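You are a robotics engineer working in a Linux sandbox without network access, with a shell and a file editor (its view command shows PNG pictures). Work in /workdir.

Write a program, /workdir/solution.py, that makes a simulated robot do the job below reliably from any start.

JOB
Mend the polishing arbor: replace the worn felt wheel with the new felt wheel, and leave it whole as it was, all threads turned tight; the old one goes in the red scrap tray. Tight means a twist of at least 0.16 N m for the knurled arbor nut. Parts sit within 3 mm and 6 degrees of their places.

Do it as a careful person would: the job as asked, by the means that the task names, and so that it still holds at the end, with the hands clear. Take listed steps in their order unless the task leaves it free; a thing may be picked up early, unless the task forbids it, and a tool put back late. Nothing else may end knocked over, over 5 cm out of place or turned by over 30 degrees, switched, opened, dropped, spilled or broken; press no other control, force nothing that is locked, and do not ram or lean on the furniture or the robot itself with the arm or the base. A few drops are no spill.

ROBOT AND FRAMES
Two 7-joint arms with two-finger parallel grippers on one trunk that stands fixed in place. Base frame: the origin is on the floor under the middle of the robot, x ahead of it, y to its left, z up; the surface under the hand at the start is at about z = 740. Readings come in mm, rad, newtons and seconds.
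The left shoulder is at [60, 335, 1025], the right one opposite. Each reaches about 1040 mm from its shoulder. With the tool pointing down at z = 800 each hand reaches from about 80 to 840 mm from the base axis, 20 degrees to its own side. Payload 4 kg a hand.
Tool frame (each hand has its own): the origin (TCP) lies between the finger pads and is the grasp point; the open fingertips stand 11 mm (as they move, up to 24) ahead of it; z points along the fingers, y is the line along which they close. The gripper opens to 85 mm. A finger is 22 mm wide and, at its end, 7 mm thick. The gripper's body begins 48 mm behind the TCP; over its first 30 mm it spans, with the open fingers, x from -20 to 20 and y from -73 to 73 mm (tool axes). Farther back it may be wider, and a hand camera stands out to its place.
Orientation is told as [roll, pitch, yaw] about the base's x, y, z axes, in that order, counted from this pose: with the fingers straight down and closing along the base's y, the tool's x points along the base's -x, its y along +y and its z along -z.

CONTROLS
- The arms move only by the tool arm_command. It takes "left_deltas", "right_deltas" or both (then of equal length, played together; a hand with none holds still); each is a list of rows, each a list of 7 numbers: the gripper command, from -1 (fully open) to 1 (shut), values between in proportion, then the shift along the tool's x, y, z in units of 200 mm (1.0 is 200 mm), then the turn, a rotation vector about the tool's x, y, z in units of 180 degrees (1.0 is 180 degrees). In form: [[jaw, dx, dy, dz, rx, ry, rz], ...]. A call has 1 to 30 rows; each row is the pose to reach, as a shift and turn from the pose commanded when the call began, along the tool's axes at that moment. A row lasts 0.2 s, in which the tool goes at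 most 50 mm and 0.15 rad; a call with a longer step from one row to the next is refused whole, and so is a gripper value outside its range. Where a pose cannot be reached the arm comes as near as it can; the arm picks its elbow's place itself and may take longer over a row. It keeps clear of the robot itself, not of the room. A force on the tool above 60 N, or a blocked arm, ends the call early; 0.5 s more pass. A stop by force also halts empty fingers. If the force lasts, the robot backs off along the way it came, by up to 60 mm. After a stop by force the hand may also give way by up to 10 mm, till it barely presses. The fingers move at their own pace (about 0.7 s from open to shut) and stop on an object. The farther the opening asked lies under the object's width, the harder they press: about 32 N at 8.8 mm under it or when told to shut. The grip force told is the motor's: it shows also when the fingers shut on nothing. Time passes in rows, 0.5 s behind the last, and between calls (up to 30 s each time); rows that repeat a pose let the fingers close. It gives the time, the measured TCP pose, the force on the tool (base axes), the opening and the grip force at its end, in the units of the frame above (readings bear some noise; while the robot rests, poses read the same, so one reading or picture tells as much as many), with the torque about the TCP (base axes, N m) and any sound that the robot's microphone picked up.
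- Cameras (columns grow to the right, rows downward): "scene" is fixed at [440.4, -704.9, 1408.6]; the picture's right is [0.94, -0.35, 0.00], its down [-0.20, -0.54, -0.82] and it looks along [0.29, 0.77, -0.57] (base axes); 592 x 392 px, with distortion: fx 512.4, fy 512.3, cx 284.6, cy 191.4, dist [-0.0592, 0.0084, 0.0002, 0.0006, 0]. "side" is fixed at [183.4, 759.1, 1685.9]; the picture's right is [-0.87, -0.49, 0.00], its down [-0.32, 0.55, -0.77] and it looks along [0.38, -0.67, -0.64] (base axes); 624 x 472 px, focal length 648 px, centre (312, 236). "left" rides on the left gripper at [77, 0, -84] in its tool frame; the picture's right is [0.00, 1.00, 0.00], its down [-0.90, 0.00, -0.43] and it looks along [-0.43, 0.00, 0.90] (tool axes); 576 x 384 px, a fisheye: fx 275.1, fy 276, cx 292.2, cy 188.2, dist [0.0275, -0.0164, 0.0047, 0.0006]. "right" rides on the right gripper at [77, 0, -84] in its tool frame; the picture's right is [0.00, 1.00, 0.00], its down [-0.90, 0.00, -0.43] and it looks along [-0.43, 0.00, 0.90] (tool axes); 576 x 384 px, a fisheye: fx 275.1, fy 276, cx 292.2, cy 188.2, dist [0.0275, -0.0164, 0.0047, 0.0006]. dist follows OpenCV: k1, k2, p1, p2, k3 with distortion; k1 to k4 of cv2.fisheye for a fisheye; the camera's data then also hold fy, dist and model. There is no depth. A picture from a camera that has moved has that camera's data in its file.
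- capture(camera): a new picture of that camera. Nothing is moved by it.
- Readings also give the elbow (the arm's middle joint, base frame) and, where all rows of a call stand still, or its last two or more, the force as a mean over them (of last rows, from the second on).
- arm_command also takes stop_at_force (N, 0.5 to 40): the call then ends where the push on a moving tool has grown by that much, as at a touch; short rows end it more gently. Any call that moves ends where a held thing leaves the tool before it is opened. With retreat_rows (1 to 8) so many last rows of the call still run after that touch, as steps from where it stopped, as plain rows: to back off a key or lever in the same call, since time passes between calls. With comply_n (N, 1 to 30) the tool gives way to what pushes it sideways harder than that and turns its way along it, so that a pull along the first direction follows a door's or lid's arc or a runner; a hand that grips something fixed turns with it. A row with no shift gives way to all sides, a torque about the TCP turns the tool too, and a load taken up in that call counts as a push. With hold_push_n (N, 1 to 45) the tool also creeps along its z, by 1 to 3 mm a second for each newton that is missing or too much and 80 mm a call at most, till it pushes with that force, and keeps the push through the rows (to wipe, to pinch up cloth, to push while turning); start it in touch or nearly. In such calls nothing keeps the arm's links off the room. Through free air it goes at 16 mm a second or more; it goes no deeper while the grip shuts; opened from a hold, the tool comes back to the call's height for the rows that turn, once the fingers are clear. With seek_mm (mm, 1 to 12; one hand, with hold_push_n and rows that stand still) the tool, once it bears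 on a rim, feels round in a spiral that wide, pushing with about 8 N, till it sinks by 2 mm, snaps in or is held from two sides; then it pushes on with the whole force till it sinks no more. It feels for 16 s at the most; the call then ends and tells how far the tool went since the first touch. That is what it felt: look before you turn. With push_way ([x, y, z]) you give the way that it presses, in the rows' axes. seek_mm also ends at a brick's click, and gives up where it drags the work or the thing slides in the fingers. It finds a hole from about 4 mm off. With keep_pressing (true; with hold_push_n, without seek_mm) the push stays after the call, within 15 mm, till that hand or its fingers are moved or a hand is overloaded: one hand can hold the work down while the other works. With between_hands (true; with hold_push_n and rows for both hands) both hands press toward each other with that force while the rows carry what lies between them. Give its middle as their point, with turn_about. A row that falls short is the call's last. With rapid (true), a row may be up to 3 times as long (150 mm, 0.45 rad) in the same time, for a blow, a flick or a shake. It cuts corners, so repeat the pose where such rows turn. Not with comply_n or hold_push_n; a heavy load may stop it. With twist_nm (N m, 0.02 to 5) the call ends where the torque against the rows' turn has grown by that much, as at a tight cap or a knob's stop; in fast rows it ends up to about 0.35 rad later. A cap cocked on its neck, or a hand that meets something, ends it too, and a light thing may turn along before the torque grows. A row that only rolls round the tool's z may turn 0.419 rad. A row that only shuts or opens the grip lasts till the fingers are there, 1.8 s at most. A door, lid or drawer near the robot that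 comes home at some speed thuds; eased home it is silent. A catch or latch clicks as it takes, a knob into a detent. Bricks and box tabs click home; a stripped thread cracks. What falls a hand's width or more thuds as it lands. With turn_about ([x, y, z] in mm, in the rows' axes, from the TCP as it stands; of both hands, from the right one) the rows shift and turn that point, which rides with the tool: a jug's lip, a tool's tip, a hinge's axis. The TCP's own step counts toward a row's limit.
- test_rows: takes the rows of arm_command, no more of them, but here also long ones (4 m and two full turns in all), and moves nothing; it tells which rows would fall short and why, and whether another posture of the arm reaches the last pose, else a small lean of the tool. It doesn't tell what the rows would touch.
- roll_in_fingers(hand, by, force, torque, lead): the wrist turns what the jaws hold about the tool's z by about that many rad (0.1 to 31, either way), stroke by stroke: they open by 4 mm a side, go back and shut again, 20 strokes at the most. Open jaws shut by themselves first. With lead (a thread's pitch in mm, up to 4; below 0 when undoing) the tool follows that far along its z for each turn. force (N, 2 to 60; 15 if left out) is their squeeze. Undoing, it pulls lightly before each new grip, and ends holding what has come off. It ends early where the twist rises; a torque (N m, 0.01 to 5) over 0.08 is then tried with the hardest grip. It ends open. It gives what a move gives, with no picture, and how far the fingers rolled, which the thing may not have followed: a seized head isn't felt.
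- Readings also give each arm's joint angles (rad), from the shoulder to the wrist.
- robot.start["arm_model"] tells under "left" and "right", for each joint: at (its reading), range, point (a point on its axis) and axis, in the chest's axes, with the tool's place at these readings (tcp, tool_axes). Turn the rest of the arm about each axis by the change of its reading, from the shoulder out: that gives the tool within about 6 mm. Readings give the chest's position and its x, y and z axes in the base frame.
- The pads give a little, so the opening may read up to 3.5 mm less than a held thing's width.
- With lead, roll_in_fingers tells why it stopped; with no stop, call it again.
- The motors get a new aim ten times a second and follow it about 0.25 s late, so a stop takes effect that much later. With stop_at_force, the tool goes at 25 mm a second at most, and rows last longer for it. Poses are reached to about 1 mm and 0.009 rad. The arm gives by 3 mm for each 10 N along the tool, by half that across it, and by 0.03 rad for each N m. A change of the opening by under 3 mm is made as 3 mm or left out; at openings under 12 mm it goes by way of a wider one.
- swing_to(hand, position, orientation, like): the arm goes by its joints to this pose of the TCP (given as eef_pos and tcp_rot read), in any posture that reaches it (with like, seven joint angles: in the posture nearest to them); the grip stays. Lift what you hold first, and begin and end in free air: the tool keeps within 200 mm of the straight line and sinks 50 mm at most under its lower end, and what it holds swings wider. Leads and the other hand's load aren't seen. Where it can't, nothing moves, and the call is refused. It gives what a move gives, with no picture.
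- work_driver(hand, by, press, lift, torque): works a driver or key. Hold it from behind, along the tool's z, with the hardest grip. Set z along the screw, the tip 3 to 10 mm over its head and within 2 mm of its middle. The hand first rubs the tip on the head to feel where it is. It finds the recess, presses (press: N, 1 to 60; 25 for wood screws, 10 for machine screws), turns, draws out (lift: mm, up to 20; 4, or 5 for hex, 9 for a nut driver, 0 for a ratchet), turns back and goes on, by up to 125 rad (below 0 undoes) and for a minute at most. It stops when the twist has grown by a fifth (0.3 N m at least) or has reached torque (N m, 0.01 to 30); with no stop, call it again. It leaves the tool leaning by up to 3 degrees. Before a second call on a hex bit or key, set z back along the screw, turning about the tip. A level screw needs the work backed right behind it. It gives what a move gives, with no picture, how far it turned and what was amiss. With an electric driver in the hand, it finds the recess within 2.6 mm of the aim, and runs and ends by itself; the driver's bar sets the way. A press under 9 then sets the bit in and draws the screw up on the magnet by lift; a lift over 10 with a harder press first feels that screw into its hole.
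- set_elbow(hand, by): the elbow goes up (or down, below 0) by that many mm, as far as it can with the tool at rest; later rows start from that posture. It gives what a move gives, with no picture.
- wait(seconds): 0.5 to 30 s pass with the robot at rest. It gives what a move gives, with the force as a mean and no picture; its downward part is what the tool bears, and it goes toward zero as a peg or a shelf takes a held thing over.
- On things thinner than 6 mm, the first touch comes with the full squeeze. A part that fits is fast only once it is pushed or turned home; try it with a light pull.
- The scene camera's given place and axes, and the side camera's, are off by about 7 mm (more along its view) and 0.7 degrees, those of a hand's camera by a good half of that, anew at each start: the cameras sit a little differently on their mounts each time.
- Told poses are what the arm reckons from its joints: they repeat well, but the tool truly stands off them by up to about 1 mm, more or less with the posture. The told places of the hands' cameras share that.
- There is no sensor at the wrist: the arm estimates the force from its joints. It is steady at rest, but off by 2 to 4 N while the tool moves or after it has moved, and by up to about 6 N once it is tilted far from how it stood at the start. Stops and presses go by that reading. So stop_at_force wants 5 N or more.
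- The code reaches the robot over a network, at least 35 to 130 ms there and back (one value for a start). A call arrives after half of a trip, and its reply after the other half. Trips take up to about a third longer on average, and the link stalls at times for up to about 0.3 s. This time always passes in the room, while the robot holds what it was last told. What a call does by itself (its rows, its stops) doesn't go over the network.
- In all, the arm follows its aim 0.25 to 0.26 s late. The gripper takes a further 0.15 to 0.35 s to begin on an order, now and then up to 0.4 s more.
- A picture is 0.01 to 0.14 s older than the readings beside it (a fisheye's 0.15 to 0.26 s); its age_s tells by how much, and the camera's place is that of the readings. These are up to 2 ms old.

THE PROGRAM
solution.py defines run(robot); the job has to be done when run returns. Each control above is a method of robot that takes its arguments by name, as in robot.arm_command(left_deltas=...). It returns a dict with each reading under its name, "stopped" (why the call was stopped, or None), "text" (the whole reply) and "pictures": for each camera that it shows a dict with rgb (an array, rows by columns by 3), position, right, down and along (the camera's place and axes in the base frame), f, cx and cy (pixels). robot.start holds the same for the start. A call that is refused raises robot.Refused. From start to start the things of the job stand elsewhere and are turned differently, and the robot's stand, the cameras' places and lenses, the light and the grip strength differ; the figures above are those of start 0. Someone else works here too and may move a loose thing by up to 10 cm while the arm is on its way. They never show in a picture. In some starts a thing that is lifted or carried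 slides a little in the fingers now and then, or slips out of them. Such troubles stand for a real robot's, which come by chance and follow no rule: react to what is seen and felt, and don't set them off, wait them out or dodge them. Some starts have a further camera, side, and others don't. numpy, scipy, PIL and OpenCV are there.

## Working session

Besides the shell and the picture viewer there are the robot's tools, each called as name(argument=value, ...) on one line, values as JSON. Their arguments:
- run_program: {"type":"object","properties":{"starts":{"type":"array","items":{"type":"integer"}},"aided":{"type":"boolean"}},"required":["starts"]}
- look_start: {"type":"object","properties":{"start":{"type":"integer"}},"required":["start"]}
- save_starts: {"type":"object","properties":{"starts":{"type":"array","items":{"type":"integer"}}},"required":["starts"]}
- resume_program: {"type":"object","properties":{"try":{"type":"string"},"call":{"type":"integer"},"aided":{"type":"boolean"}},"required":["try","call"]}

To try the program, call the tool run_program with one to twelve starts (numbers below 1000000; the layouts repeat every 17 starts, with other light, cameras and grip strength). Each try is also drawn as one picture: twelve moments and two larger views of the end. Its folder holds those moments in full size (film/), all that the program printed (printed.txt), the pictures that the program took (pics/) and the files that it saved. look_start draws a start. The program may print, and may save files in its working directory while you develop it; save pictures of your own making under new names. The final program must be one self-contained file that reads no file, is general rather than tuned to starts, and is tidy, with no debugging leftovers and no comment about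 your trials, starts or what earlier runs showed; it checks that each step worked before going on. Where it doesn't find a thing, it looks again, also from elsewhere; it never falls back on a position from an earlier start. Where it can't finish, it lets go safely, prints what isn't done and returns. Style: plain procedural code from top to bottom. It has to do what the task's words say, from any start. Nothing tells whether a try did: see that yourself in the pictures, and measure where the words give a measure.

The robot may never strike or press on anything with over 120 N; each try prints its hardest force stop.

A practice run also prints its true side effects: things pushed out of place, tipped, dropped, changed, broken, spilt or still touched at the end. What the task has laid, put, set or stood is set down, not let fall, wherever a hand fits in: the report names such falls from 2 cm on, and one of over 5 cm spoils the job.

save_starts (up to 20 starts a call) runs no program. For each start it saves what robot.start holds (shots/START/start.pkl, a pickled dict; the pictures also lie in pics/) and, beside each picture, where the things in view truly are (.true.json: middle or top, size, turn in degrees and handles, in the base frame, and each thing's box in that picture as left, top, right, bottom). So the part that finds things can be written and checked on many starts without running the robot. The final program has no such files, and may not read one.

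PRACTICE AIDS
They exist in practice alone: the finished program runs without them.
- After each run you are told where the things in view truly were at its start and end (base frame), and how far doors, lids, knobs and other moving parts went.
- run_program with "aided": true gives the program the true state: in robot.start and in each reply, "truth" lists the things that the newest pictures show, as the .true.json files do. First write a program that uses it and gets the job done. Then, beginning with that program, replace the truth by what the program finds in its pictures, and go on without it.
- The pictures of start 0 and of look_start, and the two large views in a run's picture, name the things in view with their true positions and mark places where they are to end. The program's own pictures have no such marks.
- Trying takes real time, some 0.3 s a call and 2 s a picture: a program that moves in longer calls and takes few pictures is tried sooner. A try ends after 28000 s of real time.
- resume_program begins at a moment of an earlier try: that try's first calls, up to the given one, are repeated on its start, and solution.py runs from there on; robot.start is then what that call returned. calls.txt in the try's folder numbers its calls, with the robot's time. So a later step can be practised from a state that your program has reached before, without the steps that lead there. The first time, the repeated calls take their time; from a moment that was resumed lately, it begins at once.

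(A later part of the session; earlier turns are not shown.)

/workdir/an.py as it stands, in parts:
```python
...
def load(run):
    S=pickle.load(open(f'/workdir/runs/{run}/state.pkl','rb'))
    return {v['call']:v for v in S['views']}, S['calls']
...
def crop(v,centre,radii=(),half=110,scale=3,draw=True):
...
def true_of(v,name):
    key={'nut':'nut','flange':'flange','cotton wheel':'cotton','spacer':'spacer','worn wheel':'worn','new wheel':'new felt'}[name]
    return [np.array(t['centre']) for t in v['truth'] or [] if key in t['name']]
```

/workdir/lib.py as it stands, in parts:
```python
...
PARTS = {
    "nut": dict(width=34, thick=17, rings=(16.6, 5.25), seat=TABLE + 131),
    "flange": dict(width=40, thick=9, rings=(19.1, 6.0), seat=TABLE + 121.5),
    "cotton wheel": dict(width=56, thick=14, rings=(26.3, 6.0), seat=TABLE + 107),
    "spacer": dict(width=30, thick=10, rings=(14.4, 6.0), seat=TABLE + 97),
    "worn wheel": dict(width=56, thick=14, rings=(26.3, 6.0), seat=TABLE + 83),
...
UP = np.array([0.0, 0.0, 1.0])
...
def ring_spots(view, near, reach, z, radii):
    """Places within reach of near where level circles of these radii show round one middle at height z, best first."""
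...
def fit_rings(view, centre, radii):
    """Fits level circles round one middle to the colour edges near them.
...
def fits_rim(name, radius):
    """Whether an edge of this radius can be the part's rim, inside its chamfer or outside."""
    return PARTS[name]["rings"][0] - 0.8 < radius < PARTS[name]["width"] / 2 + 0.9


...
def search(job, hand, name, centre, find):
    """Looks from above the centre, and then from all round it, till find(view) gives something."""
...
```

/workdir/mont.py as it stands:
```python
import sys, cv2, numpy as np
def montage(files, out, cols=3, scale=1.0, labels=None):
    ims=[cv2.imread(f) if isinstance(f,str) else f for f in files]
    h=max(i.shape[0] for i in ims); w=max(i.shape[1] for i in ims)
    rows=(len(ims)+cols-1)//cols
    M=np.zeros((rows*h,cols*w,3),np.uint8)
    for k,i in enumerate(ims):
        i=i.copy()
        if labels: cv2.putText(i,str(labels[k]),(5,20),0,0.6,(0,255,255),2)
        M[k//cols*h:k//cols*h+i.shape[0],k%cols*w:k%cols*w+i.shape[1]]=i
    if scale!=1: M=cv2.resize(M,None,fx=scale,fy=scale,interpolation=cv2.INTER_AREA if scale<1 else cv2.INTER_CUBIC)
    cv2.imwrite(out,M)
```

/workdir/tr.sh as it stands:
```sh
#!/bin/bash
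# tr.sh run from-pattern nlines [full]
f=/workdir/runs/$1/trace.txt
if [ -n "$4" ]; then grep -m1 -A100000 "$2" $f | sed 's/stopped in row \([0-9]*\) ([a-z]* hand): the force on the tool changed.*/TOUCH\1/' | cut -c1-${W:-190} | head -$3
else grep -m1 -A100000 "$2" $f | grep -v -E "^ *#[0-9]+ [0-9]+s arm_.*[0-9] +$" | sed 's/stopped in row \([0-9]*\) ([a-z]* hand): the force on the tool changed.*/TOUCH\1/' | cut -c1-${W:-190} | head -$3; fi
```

```bash
cd /workdir; cat > summ.py <<'EOF'
import sys,re,glob
for d in sorted(glob.glob('/workdir/runs/%s_*'%sys.argv[1]),key=lambda x:int(x.split('start')[-1])):
    L=open(d+'/trace.txt').read().split('\n'); out=[]; stack={}
    for i,l in enumerate(L):
        ind=len(l)-len(l.lstrip()); t=l.strip()
        if not t: continue
        if t.startswith('#'):
            if 'STOP' in t and 'changed by as much' not in t: out.append('!%s %s!'%(t.split()[0],t.split('STOP')[1][:75].replace('stopped in row','').strip()))
            if 'heard' in t: out.append('<%s %s>'%(t.split()[0],t.split('heard:')[1].strip()))
            continue
        if t.startswith('->'):
            fn=stack.get(ind,''); r=t[3:]; n=fn.split('(')[0]
            if n=='lower' and abs(float(r))>1.5: out.append('lower=%s'%r)
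            if n=='measure_load' and stack.get(ind-2,'').startswith('over') :
                m=re.findall(r'-?[\d.]+',r)
                if not m or abs(float(m[0]))+abs(float(m[1]))>0.3: out.append('load=%s'%r)
            elif n=='measure_load' and 'None' in r: out.append('noref')
            if n=='mean_twist': out.append('tw%s'%r)
            if n in('grip','on_arbor','in_tray','over_spindle','take_off','undo_nut','park') and r=='False': out.append(n+'=F')
            continue
        if ' -> ' in t:
            if t.endswith('None') and not stack.get(ind-2,'').startswith('calib'): out.append('?'+t.split('(')[0][:4]+':'+stack.get(ind-2,'').split('(')[0])
            if t.startswith('plan_grip') and not re.search(r'\[0.0, 0.0, -?0.0\]',t): out.append('grip'+t.split('->')[1].strip())
            continue
        stack[ind]=t
        if ind==0 and t.startswith(('remove','fit','scrap','tighten')): out.append('|'+t.split('(')[0][:3]+':'+t.split('(')[1].split(',')[0].strip(')').split(' ')[0])
        if t.startswith('pick_up'): out.append('p')
        if t.startswith('roll_nut'): out.append('r')
        if t.startswith(('Traceback','real')): out.append(t[:12])
    print(d.split('/')[-1],' '.join(out).replace('r r','rr').replace('r r','rr').replace('the twist at the wrist rose to the torque asked for','TORQUE'))
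    print('    ',open(d+'/printed.txt').read().strip()[-150:])
EOF
python summ.py 011; W=200 ./tr.sh 011_start4 "^  screw_on" 90 1 | tail -70
```

```text
011_start0 ?find: ?find: ?find: |rem:nut rrrrrrr |rem:flange |rem:cotton |rem:spacer |rem:worn |scr:left p p |fit:new p grip(right,[0.0, -0.25, -0.0]) |fit:spacer p |fit:cotton p |fit:flange p |fit:nut p !#302 4 (right hand): the held thing left the tool; the commanded! <#302 thud> over_spindle=F on_arbor=F p grip(right,[0.0, -0.45, -0.3]) r !#325 the grip shut on nothing fingers rolled: 2.566 strokes: 2! |tig: tw-0.15 tw-0.12 tw-0.21 tw-0.05 tw-0.13 tw-0.12 tw-0.10 tw-0.17 real 1067 s 
     Stopped: the nut does not come tight. Not done: tighten the nut.
011_start1 ?spot:find_arbor ?spot:find_part ?find: ?find: |rem:nut rrrrrrr |rem:flange |rem:cotton |rem:spacer |rem:worn |scr:left p p |fit:new p |fit:spacer p |fit:cotton p |fit:flange p |fit:nut p rrrrrrr !#316 TORQUE fingers rolled: 0.017! |tig: tw-0.03 tw0.33 real 1180 s 
     The arbor is mended and the worn wheel is in the scrap tray.
011_start2 ?find: ?find: ?find: |rem:nut rrrrrrr |rem:flange |rem:cotton |rem:spacer |rem:worn |scr:left p p |fit:new p |fit:spacer p |fit:cotton p |fit:flange p |fit:nut p rrrrrr !#314 TORQUE fingers rolled: 5.725! |tig: tw0.05 tw0.33 real 1168 s 
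     The arbor is mended and the worn wheel is in the scrap tray.
011_start3 ?find: ?find: |rem:nut rrrrrrr |rem:flange |rem:cotton |rem:spacer |rem:worn |scr:left p p |fit:new p grip(right,[0.0, 0.35, -2.85]) real 722 s {
     arm cannot get to where it is needed. Not done: fit the new wheel; fit the spacer; fit the cotton wheel; fit the flange; fit the nut; tighten the nut.
011_start4 ?spot:find_arbor ?find: ?find: ?find: |rem:nut rrrrrr |rem:flange |rem:cotton |rem:spacer |rem:worn |scr:left p p |fit:new p ?spot:pick_up p p |fit:spacer p |fit:cotton p |fit:flange p |fit:nut p rrrrrr !#335 TORQUE fingers rolled: 5.707! |tig: tw0.13 tw0.67 real 1111 s 
     The arbor is mended and the worn wheel is in the scrap tray.
011_start5 ?spot:find_arbor ?find: ?find: ?find: ?find: |rem:nut rrrrrr |rem:flange |rem:cotton |rem:spacer |rem:worn |scr:left p p |fit:new p |fit:spacer p |fit:cotton p |fit:flange p |fit:nut p rrrrrr !#328 TORQUE fingers rolled: 5.672! |tig: tw0.11 tw0.64 real 1095 s 
     The arbor is mended and the worn wheel is in the scrap tray.
011_start6 ?find: ?find: ?find: ?find: |rem:nut rrrrrrr |rem:flange |rem:cotton |rem:spacer |rem:worn |scr:left p p |fit:new p |fit:spacer p |fit:cotton p |fit:flange p |fit:nut p rrrrrr !#317 TORQUE fingers rolled: 5.707! |tig: tw0.15 tw0.29 tw0.12 tw0.33 real 1176 s 
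     The arbor is mended and the worn wheel is in the scrap tray.
011_start7 ?find: ?find: |rem:nut rrrrrrr |rem:flange |rem:cotton |rem:spacer |rem:worn |scr:left p p |fit:new p |fit:spacer p |fit:cotton p |fit:flange p |fit:nut p rrrrrr !#324 TORQUE fingers rolled: 5.672! |tig: tw-0.09 tw0.10 tw-0.16 tw-0.00 tw-0.00 tw0.17 tw-0.01 tw0.22 real 1174 s 
     The arbor is mended and the worn wheel is in the scrap tray.
        spot_part(nut, [650.39, -150.92, 909.6], 8, 909.60) -> [650.35, -150.93, 909.6]
      -> ([-0.04, -0.01, 0.0],16.50)
    -> True
    lower(right, [650.41, -150.87, 905.2], [0.0, -0.0, -0.0])
      #318 676s arm_ r [650.8, -150.9, 904.9] [0.0, -0.005, -0.002] F[1.9, -0.2, 5.5] Tz0.26 o34.1 g31.3 {'stop_at_force': '6'}  
    -> -0.30
    roll_nut(1, 0.30)
      #319 700s roll r [650.6, -150.9, 903.3] [-0.002, 0.007, 3.138] F[1.6, 0.4, 1.9] Tz0.11 o50.7 g0.1 {'by': '6.28', 'lead': '1.50', 'force': '30', 'torque': '0.30'}  fingers rolled: 6.283 strokes: 
    #320 704s arm_ r [649.9, -151.1, 903.3] [-0.003, -0.002, -0.997] F[1.2, 0.8, 1.4] Tz0.25 o50.7 g0.1   
    roll_nut(1, 0.30)
      #321 728s roll r [650.4, -150.7, 901.9] [0.003, 0.0, 2.142] F[2.9, 0.7, -0.5] Tz0.12 o50.7 g0.0 {'by': '6.28', 'lead': '1.50', 'force': '30', 'torque': '0.30'}  fingers rolled: 6.283 strokes: 3
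    #322 732s arm_ r [650.5, -152.2, 901.3] [0.0, -0.003, -1.412] F[0.0, 0.9, 2.5] Tz0.12 o50.7 g0.0   
    #323 734s arm_ r [649.7, -150.3, 902.8] [-0.003, 0.0, -0.998] F[-1.2, 1.9, -0.1] Tz0.05 o50.7 g0.1   
    #324 735s arm_ r [650.7, -150.3, 902.2] [-0.003, 0.0, -0.998] F[-0.8, 1.2, 1.2] Tz0.05 o50.7 g0.1   
    #325 736s arm_ r [650.5, -151.1, 902.2] [-0.002, 0.0, -0.998] F[0.6, 1.3, 1.3] Tz-0.03 o50.7 g0.1   
    roll_nut(1, 0.30)
      #326 760s roll r [650.7, -150.9, 901.1] [0.0, 0.002, 2.14] F[-2.1, 2.0, 1.2] Tz0.12 o50.7 g0.0 {'by': '6.28', 'lead': '1.50', 'force': '30', 'torque': '0.30'}  fingers rolled: 6.283 strokes: 3
    #327 765s arm_ r [650.5, -151.3, 900.7] [0.005, 0.0, -1.41] F[-0.3, -0.5, 1.1] Tz0.18 o50.7 g0.0   
    #328 766s arm_ r [650.1, -151.0, 900.2] [0.0, 0.005, -0.996] F[0.1, 0.2, 0.6] Tz0.07 o50.7 g0.1   
    roll_nut(1, 0.30)
      #329 790s roll r [650.6, -151.3, 898.7] [-0.002, -0.005, 2.142] F[1.1, 1.5, 1.6] Tz0.06 o50.7 g0.1 {'by': '6.28', 'lead': '1.50', 'force': '30', 'torque': '0.30'}  fingers rolled: 6.283 strokes:
    #330 794s arm_ r [650.4, -151.4, 899.0] [-0.005, -0.004, -1.407] F[0.6, -1.4, 1.0] Tz0.21 o50.7 g0.0   
    #331 796s arm_ r [650.0, -150.8, 898.9] [0.0, 0.002, -1.004] F[-0.4, 2.0, 0.4] Tz0.03 o50.7 g0.0   
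    roll_nut(1, 0.30)
      #332 819s roll r [650.5, -150.9, 897.6] [-0.009, 0.002, 2.133] F[0.1, 0.8, 0.7] Tz-0.01 o50.7 g0.1 {'by': '6.28', 'lead': '1.50', 'force': '30', 'torque': '0.30'}  fingers rolled: 6.283 strokes:
    #333 824s arm_ r [650.3, -151.4, 897.8] [-0.005, 0.0, -1.409] F[-0.2, 2.7, 2.2] Tz0.07 o50.7 g0.0   
    #334 826s arm_ r [650.1, -151.2, 898.0] [-0.002, 0.0, -1.0] F[-1.1, -1.0, 1.6] Tz0.09 o50.7 g0.1   
    roll_nut(1, 0.30)
      #335 858s roll r [650.1, -151.1, 896.1] [-0.002, -0.002, -3.102] F[0.5, 3.4, -1.0] Tz0.11 o50.7 g0.1 {'by': '6.28', 'lead': '1.50', 'force': '30', 'torque': '0.30'} STOP the twist at the wrist r
    -> the twist at the wrist rose to the torque asked for
    #336 859s arm_ r [650.1, -151.0, 925.4] [-0.003, -0.002, -3.102] F[0.9, 0.9, 0.6] Tz0.12 o50.7 g0.0   
  on_arbor(nut)
    #337 864s arm_ r [650.5, -151.2, 925.4] [0.0, 0.003, -0.405] F[0.5, -0.3, 1.4] Tz0.15 o50.7 g0.1   
    #338 865s arm_ r [650.0, -150.6, 924.4] [0.002, -0.004, 0.0] F[-0.3, 1.1, 2.2] Tz0.11 o50.7 g0.0   
    #339 capture right knurled arbor nut [650.0, -150.0, 879.0] t0
    shows_rim(nut, [650.2, -150.99, 888.0]) -> True
  -> True
tighten()
  #340 868s arm_ r [650.1, -150.7, 924.6] [-0.003, -0.007, -0.999] F[-0.4, 0.0, 1.3] Tz0.06 o50.7 g0.2   
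  #341 869s arm_ r [650.3, -151.2, 918.6] [-0.001, 0.007, -1.002] F[0.1, 1.0, 1.3] Tz0.11 o50.7 g0.1   
  #342 870s arm_ r [650.1, -151.3, 896.3] [0.0, -0.007, -1.002] F[0.3, 0.1, 0.4] Tz-0.02 o50.7 g0.1   
  #343 871s arm_ r [650.0, -151.3, 896.0] [-0.002, -0.007, -1.1] F[0.7, 1.9, -0.5] Tz0.0 o50.7 g0.0   
  mean_twist()
    #344 872s arm_ r [650.0, -151.3, 896.0] [-0.002, -0.005, -1.122] F[1.9, 2.4, -0.1] Tz0.19 o50.7 g0.0   
    #345 872s arm_ r [650.0, -151.3, 896.1] [-0.002, -0.005, -1.139] F[0.7, 1.4, 0.5] Tz0.09 o50.7 g0.0   
    #346 873s arm_ r [650.1, -151.2, 896.2] [0.0, -0.007, -1.157] F[-0.8, 0.7, -0.5] Tz0.05 o50.7 g0.2   
    #347 874s arm_ r [650.1, -151.1, 896.4] [0.0, -0.005, -1.18] F[-1.4, 1.0, 2.0] Tz0.19 o50.7 g0.1   
    #348 875s arm_ r [650.1, -151.1, 896.4] [0.0, -0.005, -1.199] F[-0.5, 1.8, 0.8] Tz0.11 o50.7 g0.0   
    #349 875s arm_ r [650.1, -151.3, 896.5] [0.0, -0.005, -1.222] F[-0.4, 1.2, 0.7] Tz0.12 o50.7 g0.2   
    #350 876s arm_ r [650.2, -151.3, 896.5] [0.0, -0.005, -1.239] F[-1.3, 2.8, 1.1] Tz0.17 o50.7 g0.1   
    #351 877s arm_ r [650.2, -151.2, 896.6] [0.0, -0.005, -1.257] F[-1.4, 1.5, 2.3] Tz0.14 o50.7 g0.1   
  -> 0.13
  #352 879s arm_ r [650.4, -151.2, 895.8] [0.0, -0.005, -1.257] F[0.2, 2.0, 1.2] Tz0.17 o32.8 g39.4   
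  #353 880s arm_ r [650.2, -150.1, 895.8] [0.002, -0.003, -1.396] F[2.3, 0.9, 1.3] Tz0.92 o33.3 g40.2   
  mean_twist()
    #354 881s arm_ r [650.3, -150.3, 895.7] [0.002, 0.0, -1.419] F[2.8, 1.7, 0.9] Tz0.85 o33.5 g39.5   
    #355 882s arm_ r [650.3, -150.6, 895.7] [0.0, 0.004, -1.438] F[2.4, 2.7, 0.3] Tz0.65 o33.5 g39.8   
    #356 882s arm_ r [650.3, -150.8, 895.5] [0.0, 0.0, -1.459] F[2.5, 1.8, 1.5] Tz0.67 o33.5 g39.7   
    #357 884s arm_ r [650.3, -151.2, 895.5] [0.0, 0.0, -1.485] F[2.4, -1.5, 1.5] Tz0.58 o33.5 g40.0   
    #358 885s arm_ r [650.3, -151.2, 895.5] [0.0, 0.0, -1.503] F[0.6, -1.4, 0.1] Tz0.65 o33.5 g39.3   
    #359 886s arm_ r [650.4, -151.5, 895.7] [0.0, 0.0, -1.524] F[1.1, -1.2, -2.1] Tz0.67 o34.1 g40.2   
    #360 887s arm_ r [650.4, -151.2, 895.7] [-0.002, 0.0, -1.545] F[0.6, -0.5, -2.3] Tz0.65 o34.1 g39.9   
    #361 888s arm_ r [650.2, -150.7, 895.7] [0.002, -0.002, -1.567] F[0.8, 1.7, -3.3] Tz0.6 o34.1 g40.1   
  -> 0.67
  let_go(right, nut)
    #362 890s arm_ r [649.3, -150.5, 895.8] [0.002, -0.002, -1.581] F[-0.1, 2.0, 1.5] Tz0.14 o49.7 g0.0   
    #363 891s arm_ r [650.3, -151.2, 916.3] [0.004, -0.002, -1.581] F[0.0, 0.4, -0.2] Tz0.02 o49.7 g0.1   
    #364 892s arm_ r [650.1, -151.2, 924.6] [0.004, -0.002, -1.581] F[0.4, -0.4, -0.7] Tz0.05 o49.7 g0.1   
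#365 895s arm_ r [380.0, -379.3, 1060.7] [0.002, 0.005, 0.002] F[-0.5, 1.0, 2.0] Tz0.05 o85.3 g0.1   
real 1111 s {'arm_command': '541.80', 'capture': '68.56', 'roll_in_fingers': '477.57'}
```

```bash
cd /workdir; for s in 1 2 5 6 7; do echo start $s; grep -A1000 "^tighten" runs/011_start$s/trace.txt | grep -E "arm_" | awk '{for(i=1;i<=NF;i++){if($i~/^Tz/)tz=substr($i,3); if($i~/^g[0-9]/)g=substr($i,2); if($i~/^o[0-9]/)o=substr($i,2)}; if(g>5) printf "[%s g%d] ", tz,g; else printf "%s ", tz} END{print ""}'; done; python - <<'EOF'
from an import *
V,C=load('011_start7')
for n,k,r in C:
    if n=='roll_in_fingers': print(k,[l for l in r['text'].split('\n') if not l.startswith(('left','chest','right_j','right_e','right_c','right_o'))])
EOF
```

```text
start 1
-0.12 0.07 0.17 -0.04 -0.04 -0.03 0.02 0.01 -0.04 -0.06 -0.02 -0.04 -0.04 0.1 0.11 0.03 0.1 0.38 0.45 0.43 0.56 0.56 -0.03 -0.18 -0.11 -0.11 -0.11 
start 2
-0.04 0.1 0.04 0.04 0.03 0.09 0.09 0.04 0.04 0.02 0.04 0.05 0.06 0.25 0.16 0.1 0.14 0.24 0.31 0.38 0.61 0.69 0.0 -0.06 -0.09 0.08 0.08 
start 5
0.12 0.12 0.04 0.13 0.1 0.12 0.13 0.1 0.12 0.16 0.07 0.08 0.03 0.8 0.68 0.68 0.68 0.66 0.66 0.62 0.57 0.53 0.1 0.03 0.08 0.07 0.07 
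start 6
-0.02 0.16 -0.05 0.0 0.06 0.05 0.11 0.08 0.11 0.18 0.21 0.2 0.21 0.13 0.12 0.08 0.06 0.42 0.37 0.28 0.14 0.07 0.27 0.22 0.4 0.59 0.15 0.11 0.16 0.14 0.3 0.28 0.13 0.1 0.13 0.12 0.21 0.07 0.2 0.07 0.05 0.06 0.41 0.5 0.31 0.22 0.26 0.1 0.38 0.41 0.47 0.1 0.16 0.05 0.15 0.15 
start 7
0.0 -0.15 0.11 -0.04 -0.1 -0.06 -0.09 -0.11 -0.07 -0.11 -0.1 -0.08 -0.09 0.05 -0.01 -0.03 -0.06 -0.06 0.06 0.17 0.29 0.43 -0.15 -0.04 -0.23 -0.03 -0.15 0.01 -0.15 -0.18 -0.17 -0.19 -0.19 -0.15 -0.16 -0.19 -0.05 -0.09 0.05 -0.03 -0.35 -0.12 -0.14 -0.02 0.12 0.23 0.29 -0.29 -0.14 -0.16 -0.15 0.06 0.06 -0.04 -0.02 -0.03 -0.03 0.02 0.0 0.04 -0.05 0.04 0.09 0.17 0.13 -0.03 -0.07 0.08 0.15 0.28 0.35 0.44 -0.16 -0.14 -0.03 -0.11 -0.16 -0.06 -0.03 -0.04 -0.01 0.06 0.07 0.02 -0.04 -0.06 -0.07 -0.1 0.14 0.09 0.07 0.02 0.0 0.22 0.35 0.41 0.61 0.04 -0.15 -0.18 -0.02 -0.02 
{'hand': 'right', 'by': -6.283185307179586, 'lead': np.float64(-1.5), 'force': 30, 'torque': 0.6} ['t: 88.8', 'right_tcp_rot: [0.0, 0.002, -0.999]', 'right_mean force: [-0.11, -1.08, 1.4]', 'right_torque: [0.32, -0.16, -0.03]', 'right_grasp_force: 0.1', 'fingers rolled: -6.283', 'strokes: 3']
{'hand': 'right', 'by': -6.283185307179586, 'lead': np.float64(-1.5), 'force': 30, 'torque': 0.6} ['t: 133.3', 'right_tcp_rot: [-0.009, 0.007, -0.993]', 'right_mean force: [0.95, -1.09, -0.68]', 'right_torque: [0.14, 0.18, -0.08]', 'right_grasp_force: 0.1', 'fingers rolled: -6.283', 'strokes: 3']
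{'hand': 'right', 'by': -6.283185307179586, 'lead': np.float64(-1.5), 'force': 30, 'torque': 0.6} ['t: 179.2', 'right_tcp_rot: [-0.005, 0.011, -1.0]', 'right_mean force: [0.06, -1.29, -1.24]', 'right_torque: [0.19, 0.03, 0.07]', 'right_grasp_force: 0.0', 'fingers rolled: -6.283', 'strokes: 3']
{'hand': 'right', 'by': -6.283185307179586, 'lead': np.float64(-1.5), 'force': 30, 'torque': 0.6} ['t: 225.4', 'right_tcp_rot: [-0.009, 0.002, -1.003]', 'right_mean force: [-1.37, -0.64, 0.1]', 'right_torque: [-0.02, -0.31, -0.08]', 'right_grasp_force: 0.0', 'fingers rolled: -6.283', 'strokes: 3']
{'hand': 'right', 'by': -6.283185307179586, 'lead': np.float64(-1.5), 'force': 30, 'torque': 0.6} ['t: 272.1', 'right_tcp_rot: [0.005, -0.005, -1.002]', 'right_mean force: [-1.69, -1.37, 0.4]', 'right_torque: [0.24, -0.2, -0.12]', 'right_grasp_force: 0.0', 'fingers rolled: -6.283', 'strokes: 3']
{'hand': 'right', 'by': -6.283185307179586, 'lead': np.float64(-1.5), 'force': 30, 'torque': 0.6} ['t: 316.9', 'right_tcp_rot: [0.007, -0.002, -0.997]', 'right_mean force: [0.73, -0.97, -0.74]', 'right_torque: [0.09, 0.02, 0.02]', 'right_grasp_force: 0.0', 'fingers rolled: -6.283', 'strokes: 3']
{'hand': 'right', 'by': -1.5707963267948966, 'lead': np.float64(-1.5), 'force': 30, 'torque': 0.6} ['t: 338.0', 'right_tcp_rot: [0.011, -0.002, -0.466]', 'right_mean force: [-0.29, -0.82, 1.32]', 'right_torque: [0.06, -0.05, -0.09]', 'right_grasp_force: 0.2', 'fingers rolled: -1.571', 'strokes: 2']
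{'hand': 'right', 'by': 6.283185307179586, 'lead': np.float64(1.5), 'force': 30, 'torque': 0.3} ['t: 690.5', 'right_tcp_rot: [-0.002, 0.002, 3.142]', 'right_mean force: [0.99, -0.92, 0.03]', 'right_torque: [0.05, 0.15, -0.03]', 'right_grasp_force: 0.1', 'fingers rolled: 6.283', 'strokes: 3']
{'hand': 'right', 'by': 6.283185307179586, 'lead': np.float64(1.5), 'force': 30, 'torque': 0.3} ['t: 723.0', 'right_tcp_rot: [-0.01, 0.005, 2.145]', 'right_mean force: [0.46, -1.26, -0.31]', 'right_torque: [0.29, -0.17, -0.08]', 'right_grasp_force: 0.1', 'fingers rolled: 6.283', 'strokes: 3']
{'hand': 'right', 'by': 6.283185307179586, 'lead': np.float64(1.5), 'force': 30, 'torque': 0.3} ['t: 754.1', 'right_tcp_rot: [-0.003, 0.002, 2.138]', 'right_mean force: [1.04, -0.78, -0.53]', 'right_torque: [0.15, 0.02, -0.05]', 'right_grasp_force: 0.1', 'fingers rolled: 6.283', 'strokes: 3']
{'hand': 'right', 'by': 6.283185307179586, 'lead': np.float64(1.5), 'force': 30, 'torque': 0.3} ['t: 788.6', 'right_tcp_rot: [-0.009, -0.009, 2.147]', 'right_mean force: [0.3, -1.2, 0.5]', 'right_torque: [0.15, -0.04, -0.08]', 'right_grasp_force: 0.0', 'fingers rolled: 6.283', 'strokes: 3']
{'hand': 'right', 'by': 6.283185307179586, 'lead': np.float64(1.5), 'force': 30, 'torque': 0.3} ['t: 821.7', 'right_tcp_rot: [-0.002, 0.003, 2.147]', 'right_mean force: [-0.31, -0.88, -0.12]', 'right_torque: [0.1, -0.05, -0.11]', 'right_grasp_force: 0.2', 'fingers rolled: 6.283', 'strokes: 3']
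{'hand': 'right', 'by': 6.283185307179586, 'lead': np.float64(1.5), 'force': 30, 'torque': 0.3} ['t: 861.0', 'right_tcp_rot: [0.002, 0.007, -3.128]', 'right_mean force: [1.19, -1.08, -0.08]', 'right_torque: [0.37, 0.21, -0.17]', 'right_grasp_force: 0.1', 'fingers rolled: 5.672', 'strokes: 4', 'stopped: the twist at the wrist rose to the torque asked for']
```

```bash
cd /workdir; ./tr.sh 011_start4 "^fit(new" 32; for s in 1 4 5; do ./tr.sh 011_start$s "^find_arbor" 9 | cut -c1-150; done;  ./tr.sh 011_start1 "^find_part" 8; cat > t10.py <<'EOF'
from an import *
ims=[]
for run in ('011_start1','011_start4','011_start5'):
    V,_=load(run); v=V[12]; t=true_of(v,'nut')[0]; t[2]=888
    gs=ring_spots(v,t,30,888,(16.8,5.25)); print(run,t,gs[:2],[fit_rings(v,g,(16.6,5.25)) for g in gs[:1]])
    ims.append(crop(v,t,half=45,scale=4))
montage(ims,'v/a.png',3)
EOF
python t10.py
```

```text
fit(new wheel)
  pick_up(new wheel, right)
    find_part(right, new wheel)
      #194 capture right 
      spot_part(new wheel, [657.9, -333.2, 925.6], 260, 754.00) -> [658.74, -332.02, 754.0]
    plan_grip(new wheel, [658.74, -332.02, 740.0], right) -> (right,[0.0, 0.0, -0.0])
    #196 capture right new felt wheel [711.0, -376.0, 747.0] t0
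    spot_part(new wheel, [658.74, -332.02, 740.0], 10, 754.00) -> None
  pick_up(new wheel, right)
    find_part(right, new wheel)
      #199 capture right new felt wheel [713.0, -378.0, 747.0] t0
      spot_part(new wheel, [659.0, -332.2, 924.6], 260, 754.00) -> [712.3, -378.78, 754.0]
    plan_grip(new wheel, [712.3, -378.78, 740.0], right) -> (right,[0.0, 0.0, -0.0])
    #202 capture right 
    spot_part(new wheel, [712.3, -378.78, 740.0], 10, 754.00) -> [712.91, -378.52, 754.0]
    grip(right, new wheel, [712.91, -378.52, 740.0], [0.0, 0.0, -0.0])
      #204 530s arm_ r [713.0, -378.6, 761.9] [0.0, 0.0, 0.004] F[2.0, 1.3, 2.4] Tz0.09 o74.1 g0.0 {'stop_at_force': '8'}  
    -> True
    measure_load(right)
      #206 capture right 
      spot_part(new wheel, [712.91, -378.52, 754.0], 8, 754.00) -> [713.28, -379.12, 754.0]
    -> ([0.37, -0.6, 0.0],26.24)
  pick_up(new wheel, right)
    find_part(right, new wheel)
      #210 capture right new felt wheel [715.0, -379.0, 747.0] t0
      spot_part(new wheel, [713.6, -378.3, 924.5], 260, 754.00) -> [714.58, -380.1, 754.0]
    plan_grip(new wheel, [714.58, -380.1, 740.0], right) -> (right,[0.0, 0.0, -0.0])
    #212 capture right 
    spot_part(new wheel, [714.58, -380.1, 740.0], 10, 754.00) -> [714.83, -379.92, 754.0]
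    grip(right, new wheel, [714.83, -379.92, 740.0], [0.0, 0.0, -0.0])
      #215 544s arm_ r [715.6, -379.7, 761.7] [0.0, 0.002, -0.002] F[-1.6, 0.9, 1.2] Tz0.11 o75.1 g0.1 {'stop_at_force': '8'}  
    -> True
find_arbor(({..},{..},{..},{..},{..},{..}))
  yellow_spots(({..},{..},{..},{..},{..},{..}))
  -> [[586.0, -114.0, 857.0], [924.0, 488.0, 857.0], [856.0, 358.0, 857.0], [880.0, -44.0, 857.0]]
  #12 capture right 
  spot_part(nut, [586.0, -114.0, 857.0], 50, 888.00) -> None
  #14 capture right 
  spot_part(nut, [586.0, -114.0, 857.0], 50, 888.00) -> [595.64, -99.93, 888.0]
  calibrate(right, nut, [595.64, -99.93, 888.0], 912.00)
    #17 capture right 
find_arbor(({..},{..},{..},{..},{..},{..}))
  yellow_spots(({..},{..},{..},{..},{..},{..}))
  -> [[638.0, -154.0, 857.0], [898.0, 308.0, 857.0], [930.0, -258.0, 857.0], [1080.0, 284.0, 857.0]]
  #12 capture right 
  spot_part(nut, [638.0, -154.0, 857.0], 50, 888.00) -> None
  #14 capture right 
  spot_part(nut, [638.0, -154.0, 857.0], 50, 888.00) -> [647.27, -150.75, 888.0]
  calibrate(right, nut, [647.27, -150.75, 888.0], 912.00)
    #17 capture right 
find_arbor(({..},{..},{..},{..},{..},{..}))
  yellow_spots(({..},{..},{..},{..},{..},{..}))
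  -> [[550.0, -6.0, 857.0], [906.0, 464.0, 857.0], [838.0, -72.0, 857.0], [1048.0, 648.0, 857.0]]
  #12 capture right 
  spot_part(nut, [550.0, -6.0, 857.0], 50, 888.00) -> None
  #14 capture right 
  spot_part(nut, [550.0, -6.0, 857.0], 50, 888.00) -> [547.17, 2.59, 888.0]
  calibrate(right, nut, [547.17, 2.59, 888.0], 912.00)
    #17 capture right 
find_part(right, new wheel)
  #37 capture right 
  spot_part(new wheel, [600.3, -99.3, 924.9], 260, 754.00) -> None
  #40 capture right 
  spot_part(new wheel, [600.2, -210.5, 1061.6], 260, 754.00) -> [458.54, -136.88, 754.0]
find_tray() -> ([635.0, 145.0, 744.0],-1.57)
find_tray() -> None
find_tray() -> ([641.0, 153.0, 744.0],-1.57)
011_start1 [ 600. -100.  888.] [array([ 596.7, -100.3,  888. ]), array([ 585.2, -101.3,  888. ])] [(array([ 595.76, -100.09,  888.  ]), array([17.02,  5.08]), array([0.88, 0.56]))]
011_start4 [ 650. -150.  888.] [array([ 648.7, -150.3,  888. ]), array([ 637.2, -151.8,  888. ])] [(array([ 647.95, -150.25,  888.  ]), array([16.83,  5.12]), array([0.83, 0.51]))]
011_start5 [550.   0. 888.] [array([548.2,   0.7, 888. ]), array([536.7,  -1.8, 888. ])] [(array([547.62,   0.84, 888.  ]), array([17.4 ,  5.03]), array([0.82, 0.64]))]
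```

View /workdir/v/a.png

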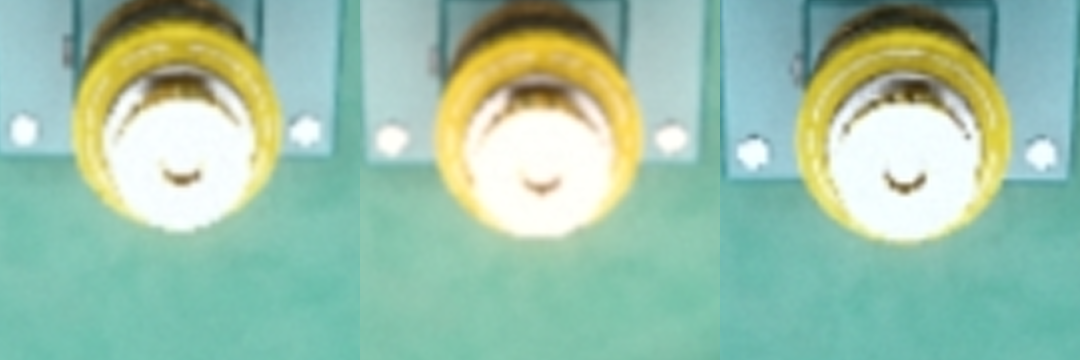

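```bash
cd /workdir; grep -E "^ *#(19[4-9]|20[0-9]|21[0-9]) " runs/011_start4/trace.txt | cut -c1-200; for s in 0 1 2 3 4 5 6 7; do echo -n "$s: "; grep -oE " o[0-9.]+ g[0-9.]+" runs/011_start$s/trace.txt | awk '{g=substr($2,2)+0; if(g>3) print $1,int(g)}' | sort | uniq -c | sort -k2,2 -k3n | awk '{if($2!=p){printf " %s:%s",$2,$3; p=$2; l=$3} else l=$3}END{print ""}'; done
```

```text
      #194 capture right 
    #195 520s arm_ r [659.4, -332.2, 806.2] [0.0, 0.0, 0.003] F[0.0, 1.5, -0.6] Tz0.14 o74.1 g0.1   
    #196 capture right new felt wheel [711.0, -376.0, 747.0] t0
    #197 522s arm_ r [658.9, -332.1, 925.6] [0.0, -0.002, -0.005] F[-0.5, -0.7, -1.0] Tz-0.03 o74.1 g0.0   
      #198 523s arm_ r [659.0, -332.2, 924.6] [0.0, -0.001, 0.003] F[-0.6, -1.3, 0.5] Tz0.09 o74.1 g0.0   
      #199 capture right new felt wheel [713.0, -378.0, 747.0] t0
    #200 525s arm_ r [712.3, -377.9, 924.5] [0.004, 0.0, 0.005] F[0.1, 0.6, 1.0] Tz0.1 o74.1 g0.0   
    #201 527s arm_ r [711.6, -380.1, 806.9] [0.0, 0.002, -0.004] F[0.2, 1.7, -1.7] Tz0.02 o74.1 g0.0   
    #202 capture right 
      #203 529s arm_ r [713.3, -378.3, 779.3] [0.0, 0.002, -0.005] F[2.2, -0.1, 1.8] Tz0.07 o74.1 g0.1   
      #204 530s arm_ r [713.0, -378.6, 761.9] [0.0, 0.0, 0.004] F[2.0, 1.3, 2.4] Tz0.09 o74.1 g0.0 {'stop_at_force': '8'}  
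      #205 533s arm_ r [712.9, -379.0, 762.0] [0.0, -0.005, 0.005] F[1.0, -1.4, 1.9] Tz0.11 o55.9 g31.2   
      #206 capture right 
    #207 534s arm_ r [713.3, -378.3, 800.0] [0.0, -0.005, 0.004] F[-0.2, 1.0, 1.5] Tz0.05 o55.9 g0.1   
    #208 536s arm_ r [712.9, -378.2, 925.6] [0.0, -0.005, 0.005] F[0.7, 0.9, 0.3] Tz-0.05 o72.3 g0.1   
      #209 537s arm_ r [713.6, -378.3, 924.5] [0.0, 0.001, -0.002] F[-0.1, 0.9, 1.4] Tz0.16 o72.3 g0.0   
      #210 capture right new felt wheel [715.0, -379.0, 747.0] t0
    #211 539s arm_ r [714.1, -380.7, 806.3] [0.0, 0.001, -0.002] F[-2.7, 2.4, 1.3] Tz0.14 o75.1 g0.0   
    #212 capture right 
      #213 541s arm_ r [715.0, -379.3, 779.4] [0.0, 0.001, -0.002] F[-0.7, 0.0, 1.1] Tz0.11 o75.7 g0.1   
      #214 542s arm_ r [714.8, -380.5, 779.6] [0.0, 0.001, 0.007] F[0.1, -0.3, 0.9] Tz-0.03 o75.1 g0.1   
      #215 544s arm_ r [715.6, -379.7, 761.7] [0.0, 0.002, -0.002] F[-1.6, 0.9, 1.2] Tz0.11 o75.1 g0.1 {'stop_at_force': '8'}  
      #216 545s arm_ r [714.3, -380.3, 762.1] [-0.002, -0.009, -0.002] F[0.2, 0.9, 2.5] Tz0.08 o75.7 g0.1   
      #217 546s arm_ r [714.9, -379.6, 761.0] [0.0, 0.0, -0.001] F[1.8, 1.5, 0.1] Tz0.09 o75.1 g0.1   
      #218 548s arm_ r [715.0, -379.6, 761.3] [0.0, 0.0, -0.001] F[1.7, 1.8, 0.1] Tz0.09 o55.9 g31.8   
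      #219 capture right 
0:  o0.0:25 o30.0:24 o32.7:18 o33.3:18 o33.7:30 o34.0:24 o39.9:24 o55.4:18 o56.1:24
1:  o30.1:34 o32.8:34 o33.1:34 o33.7:35 o34.0:35 o39.6:34 o40.0:35 o54.7:31 o55.6:33 o56.0:34
2:  o30.0:33 o32.8:26 o33.1:26 o33.5:35 o34.1:34 o40.0:33 o56.0:33
3:  o30.1:32 o32.9:31 o39.5:30 o39.9:31 o55.6:30 o56.0:31
4:  o29.9:30 o32.8:39 o33.3:40 o33.5:39 o34.1:30 o40.0:30 o55.6:29 o55.9:30
5:  o30.0:32 o32.9:42 o33.1:41 o33.6:41 o34.1:31 o40.1:32 o54.0:24 o55.9:32
6:  o30.0:30 o32.8:24 o33.2:31 o33.6:31 o34.0:31 o40.0:31 o56.0:27
7:  o30.0:38 o32.9:38 o33.1:38 o33.6:38 o34.1:39 o40.1:38 o55.9:38
```

```bash
cd /workdir; cat > t11.py <<'EOF'
from an import *
import re, collections
res=collections.defaultdict(list)
for run in sorted(os.listdir('runs')):
    if not run.startswith(sys.argv[1]): continue
    V,_=load(run); L=open(f'runs/{run}/trace.txt').read().split('\n')
    for i,l in enumerate(L):
        m=re.search(r'shows_rim\((.*), \[(.*)\]\) -> True',l)
        if not m: continue
        n=m.group(1); top=np.array(eval(m.group(2))); c=int(L[i-1].split()[0][1:]); v=V[c]
        if abs(true_of(v,n)[-1][2]+PARTS[n]['thick']/2-top[2])>2 and n!='spacer' and n!='flange': print('FALSE',run,c); continue
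        rim=PARTS[n]['rings'][0]
        for dz in (0,-3,-6,-9,-14):
            t=top+UP*dz; best=[9,0,0]
            for g in [t,*ring_spots(v,t,4,t[2],[rim])]:
                cen,r,sh=fit_rings(v,g,[rim])
                if np.linalg.norm(cen-t)<2.2 and fits_rim(n,r[0]) and sh[0]>best[2]: best=[np.linalg.norm(cen-t),r[0],sh[0]]
            res[n,dz].append(best)
for k,r in res.items():
    r=np.array(r); print(k,'shown',r[:,2], ('off',r[:,0],'r',r[:,1]) if k[1]==0 else '')
EOF
python t11.py 011
```

```text
FALSE 011_start0 328
('new wheel', 0) shown [0.93 0.93 0.93 0.92 0.93 0.93 0.93] ('off', array([0.26, 0.45, 0.34, 0.72, 0.63, 0.18, 0.91]), 'r', array([27.9 , 27.88, 27.91, 27.84, 27.93, 27.93, 27.92]))
('new wheel', -3) shown [0.93 0.93 0.93 0.92 0.93 0.93 0.92] 
('new wheel', -6) shown [0.46 0.   0.93 0.92 0.   0.   0.  ] 
('new wheel', -9) shown [0.46 0.   0.   0.   0.   0.   0.  ] 
('new wheel', -14) shown [0.   0.   0.47 0.47 0.47 0.44 0.53] 
('spacer', 0) shown [0.82 0.83 0.78 0.85 0.82 0.83 0.81] ('off', array([0.13, 0.49, 0.16, 0.2 , 0.14, 0.61, 0.16]), 'r', array([14.79, 14.75, 14.73, 14.64, 14.68, 14.73, 14.65]))
('spacer', -3) shown [0.82 0.85 0.78 0.85 0.82 0.83 0.79] 
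('spacer', -6) shown [0 0 0 0 0 0 0] 
('spacer', -9) shown [0.51 0.62 0.65 0.78 0.64 0.75 0.65] 
('spacer', -14) shown [0.53 0.   0.   0.57 0.   0.   0.6 ] 
('cotton wheel', 0) shown [0.86 0.69 0.78 0.68 0.69 0.9  0.68] ('off', array([0.27, 0.47, 1.38, 1.35, 0.24, 0.44, 1.65]), 'r', array([27.78, 26.7 , 26.06, 25.82, 26.65, 27.79, 25.72]))
('cotton wheel', -3) shown [0.58 0.   0.71 0.58 0.67 0.58 0.69] 
('cotton wheel', -6) shown [0.6  0.64 0.64 0.69 0.58 0.53 0.68] 
('cotton wheel', -9) shown [0.62 0.62 0.64 0.67 0.5  0.65 0.62] 
('cotton wheel', -14) shown [0.6  0.65 0.62 0.62 0.64 0.64 0.65] 
('flange', 0) shown [0.93 0.9  0.93 0.88 0.93 0.92 0.9 ] ('off', array([0.23, 0.58, 0.44, 0.76, 0.61, 0.24, 0.83]), 'r', array([18.95, 18.96, 19.06, 19.04, 19.02, 19.05, 19.04]))
('flange', -3) shown [0.93 0.9  0.93 0.88 0.93 0.9  0.9 ] 
('flange', -6) shown [0 0 0 0 0 0 0] 
('flange', -9) shown [0 0 0 0 0 0 0] 
('flange', -14) shown [0.   0.   0.   0.   0.   0.   0.46] 
('nut', 0) shown [0.94 0.96 0.99 0.97 0.92 0.96] ('off', array([0.18, 0.41, 0.41, 0.22, 0.23, 0.29]), 'r', array([16.55, 16.61, 16.57, 16.5 , 16.63, 16.52]))
('nut', -3) shown [0.96 0.96 0.   0.97 0.92 0.96] 
('nut', -6) shown [0 0 0 0 0 0] 
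('nut', -9) shown [0.5  0.49 0.49 0.5  0.46 0.54] 
('nut', -14) shown [0.51 0.49 0.5  0.5  0.43 0.56] 
```

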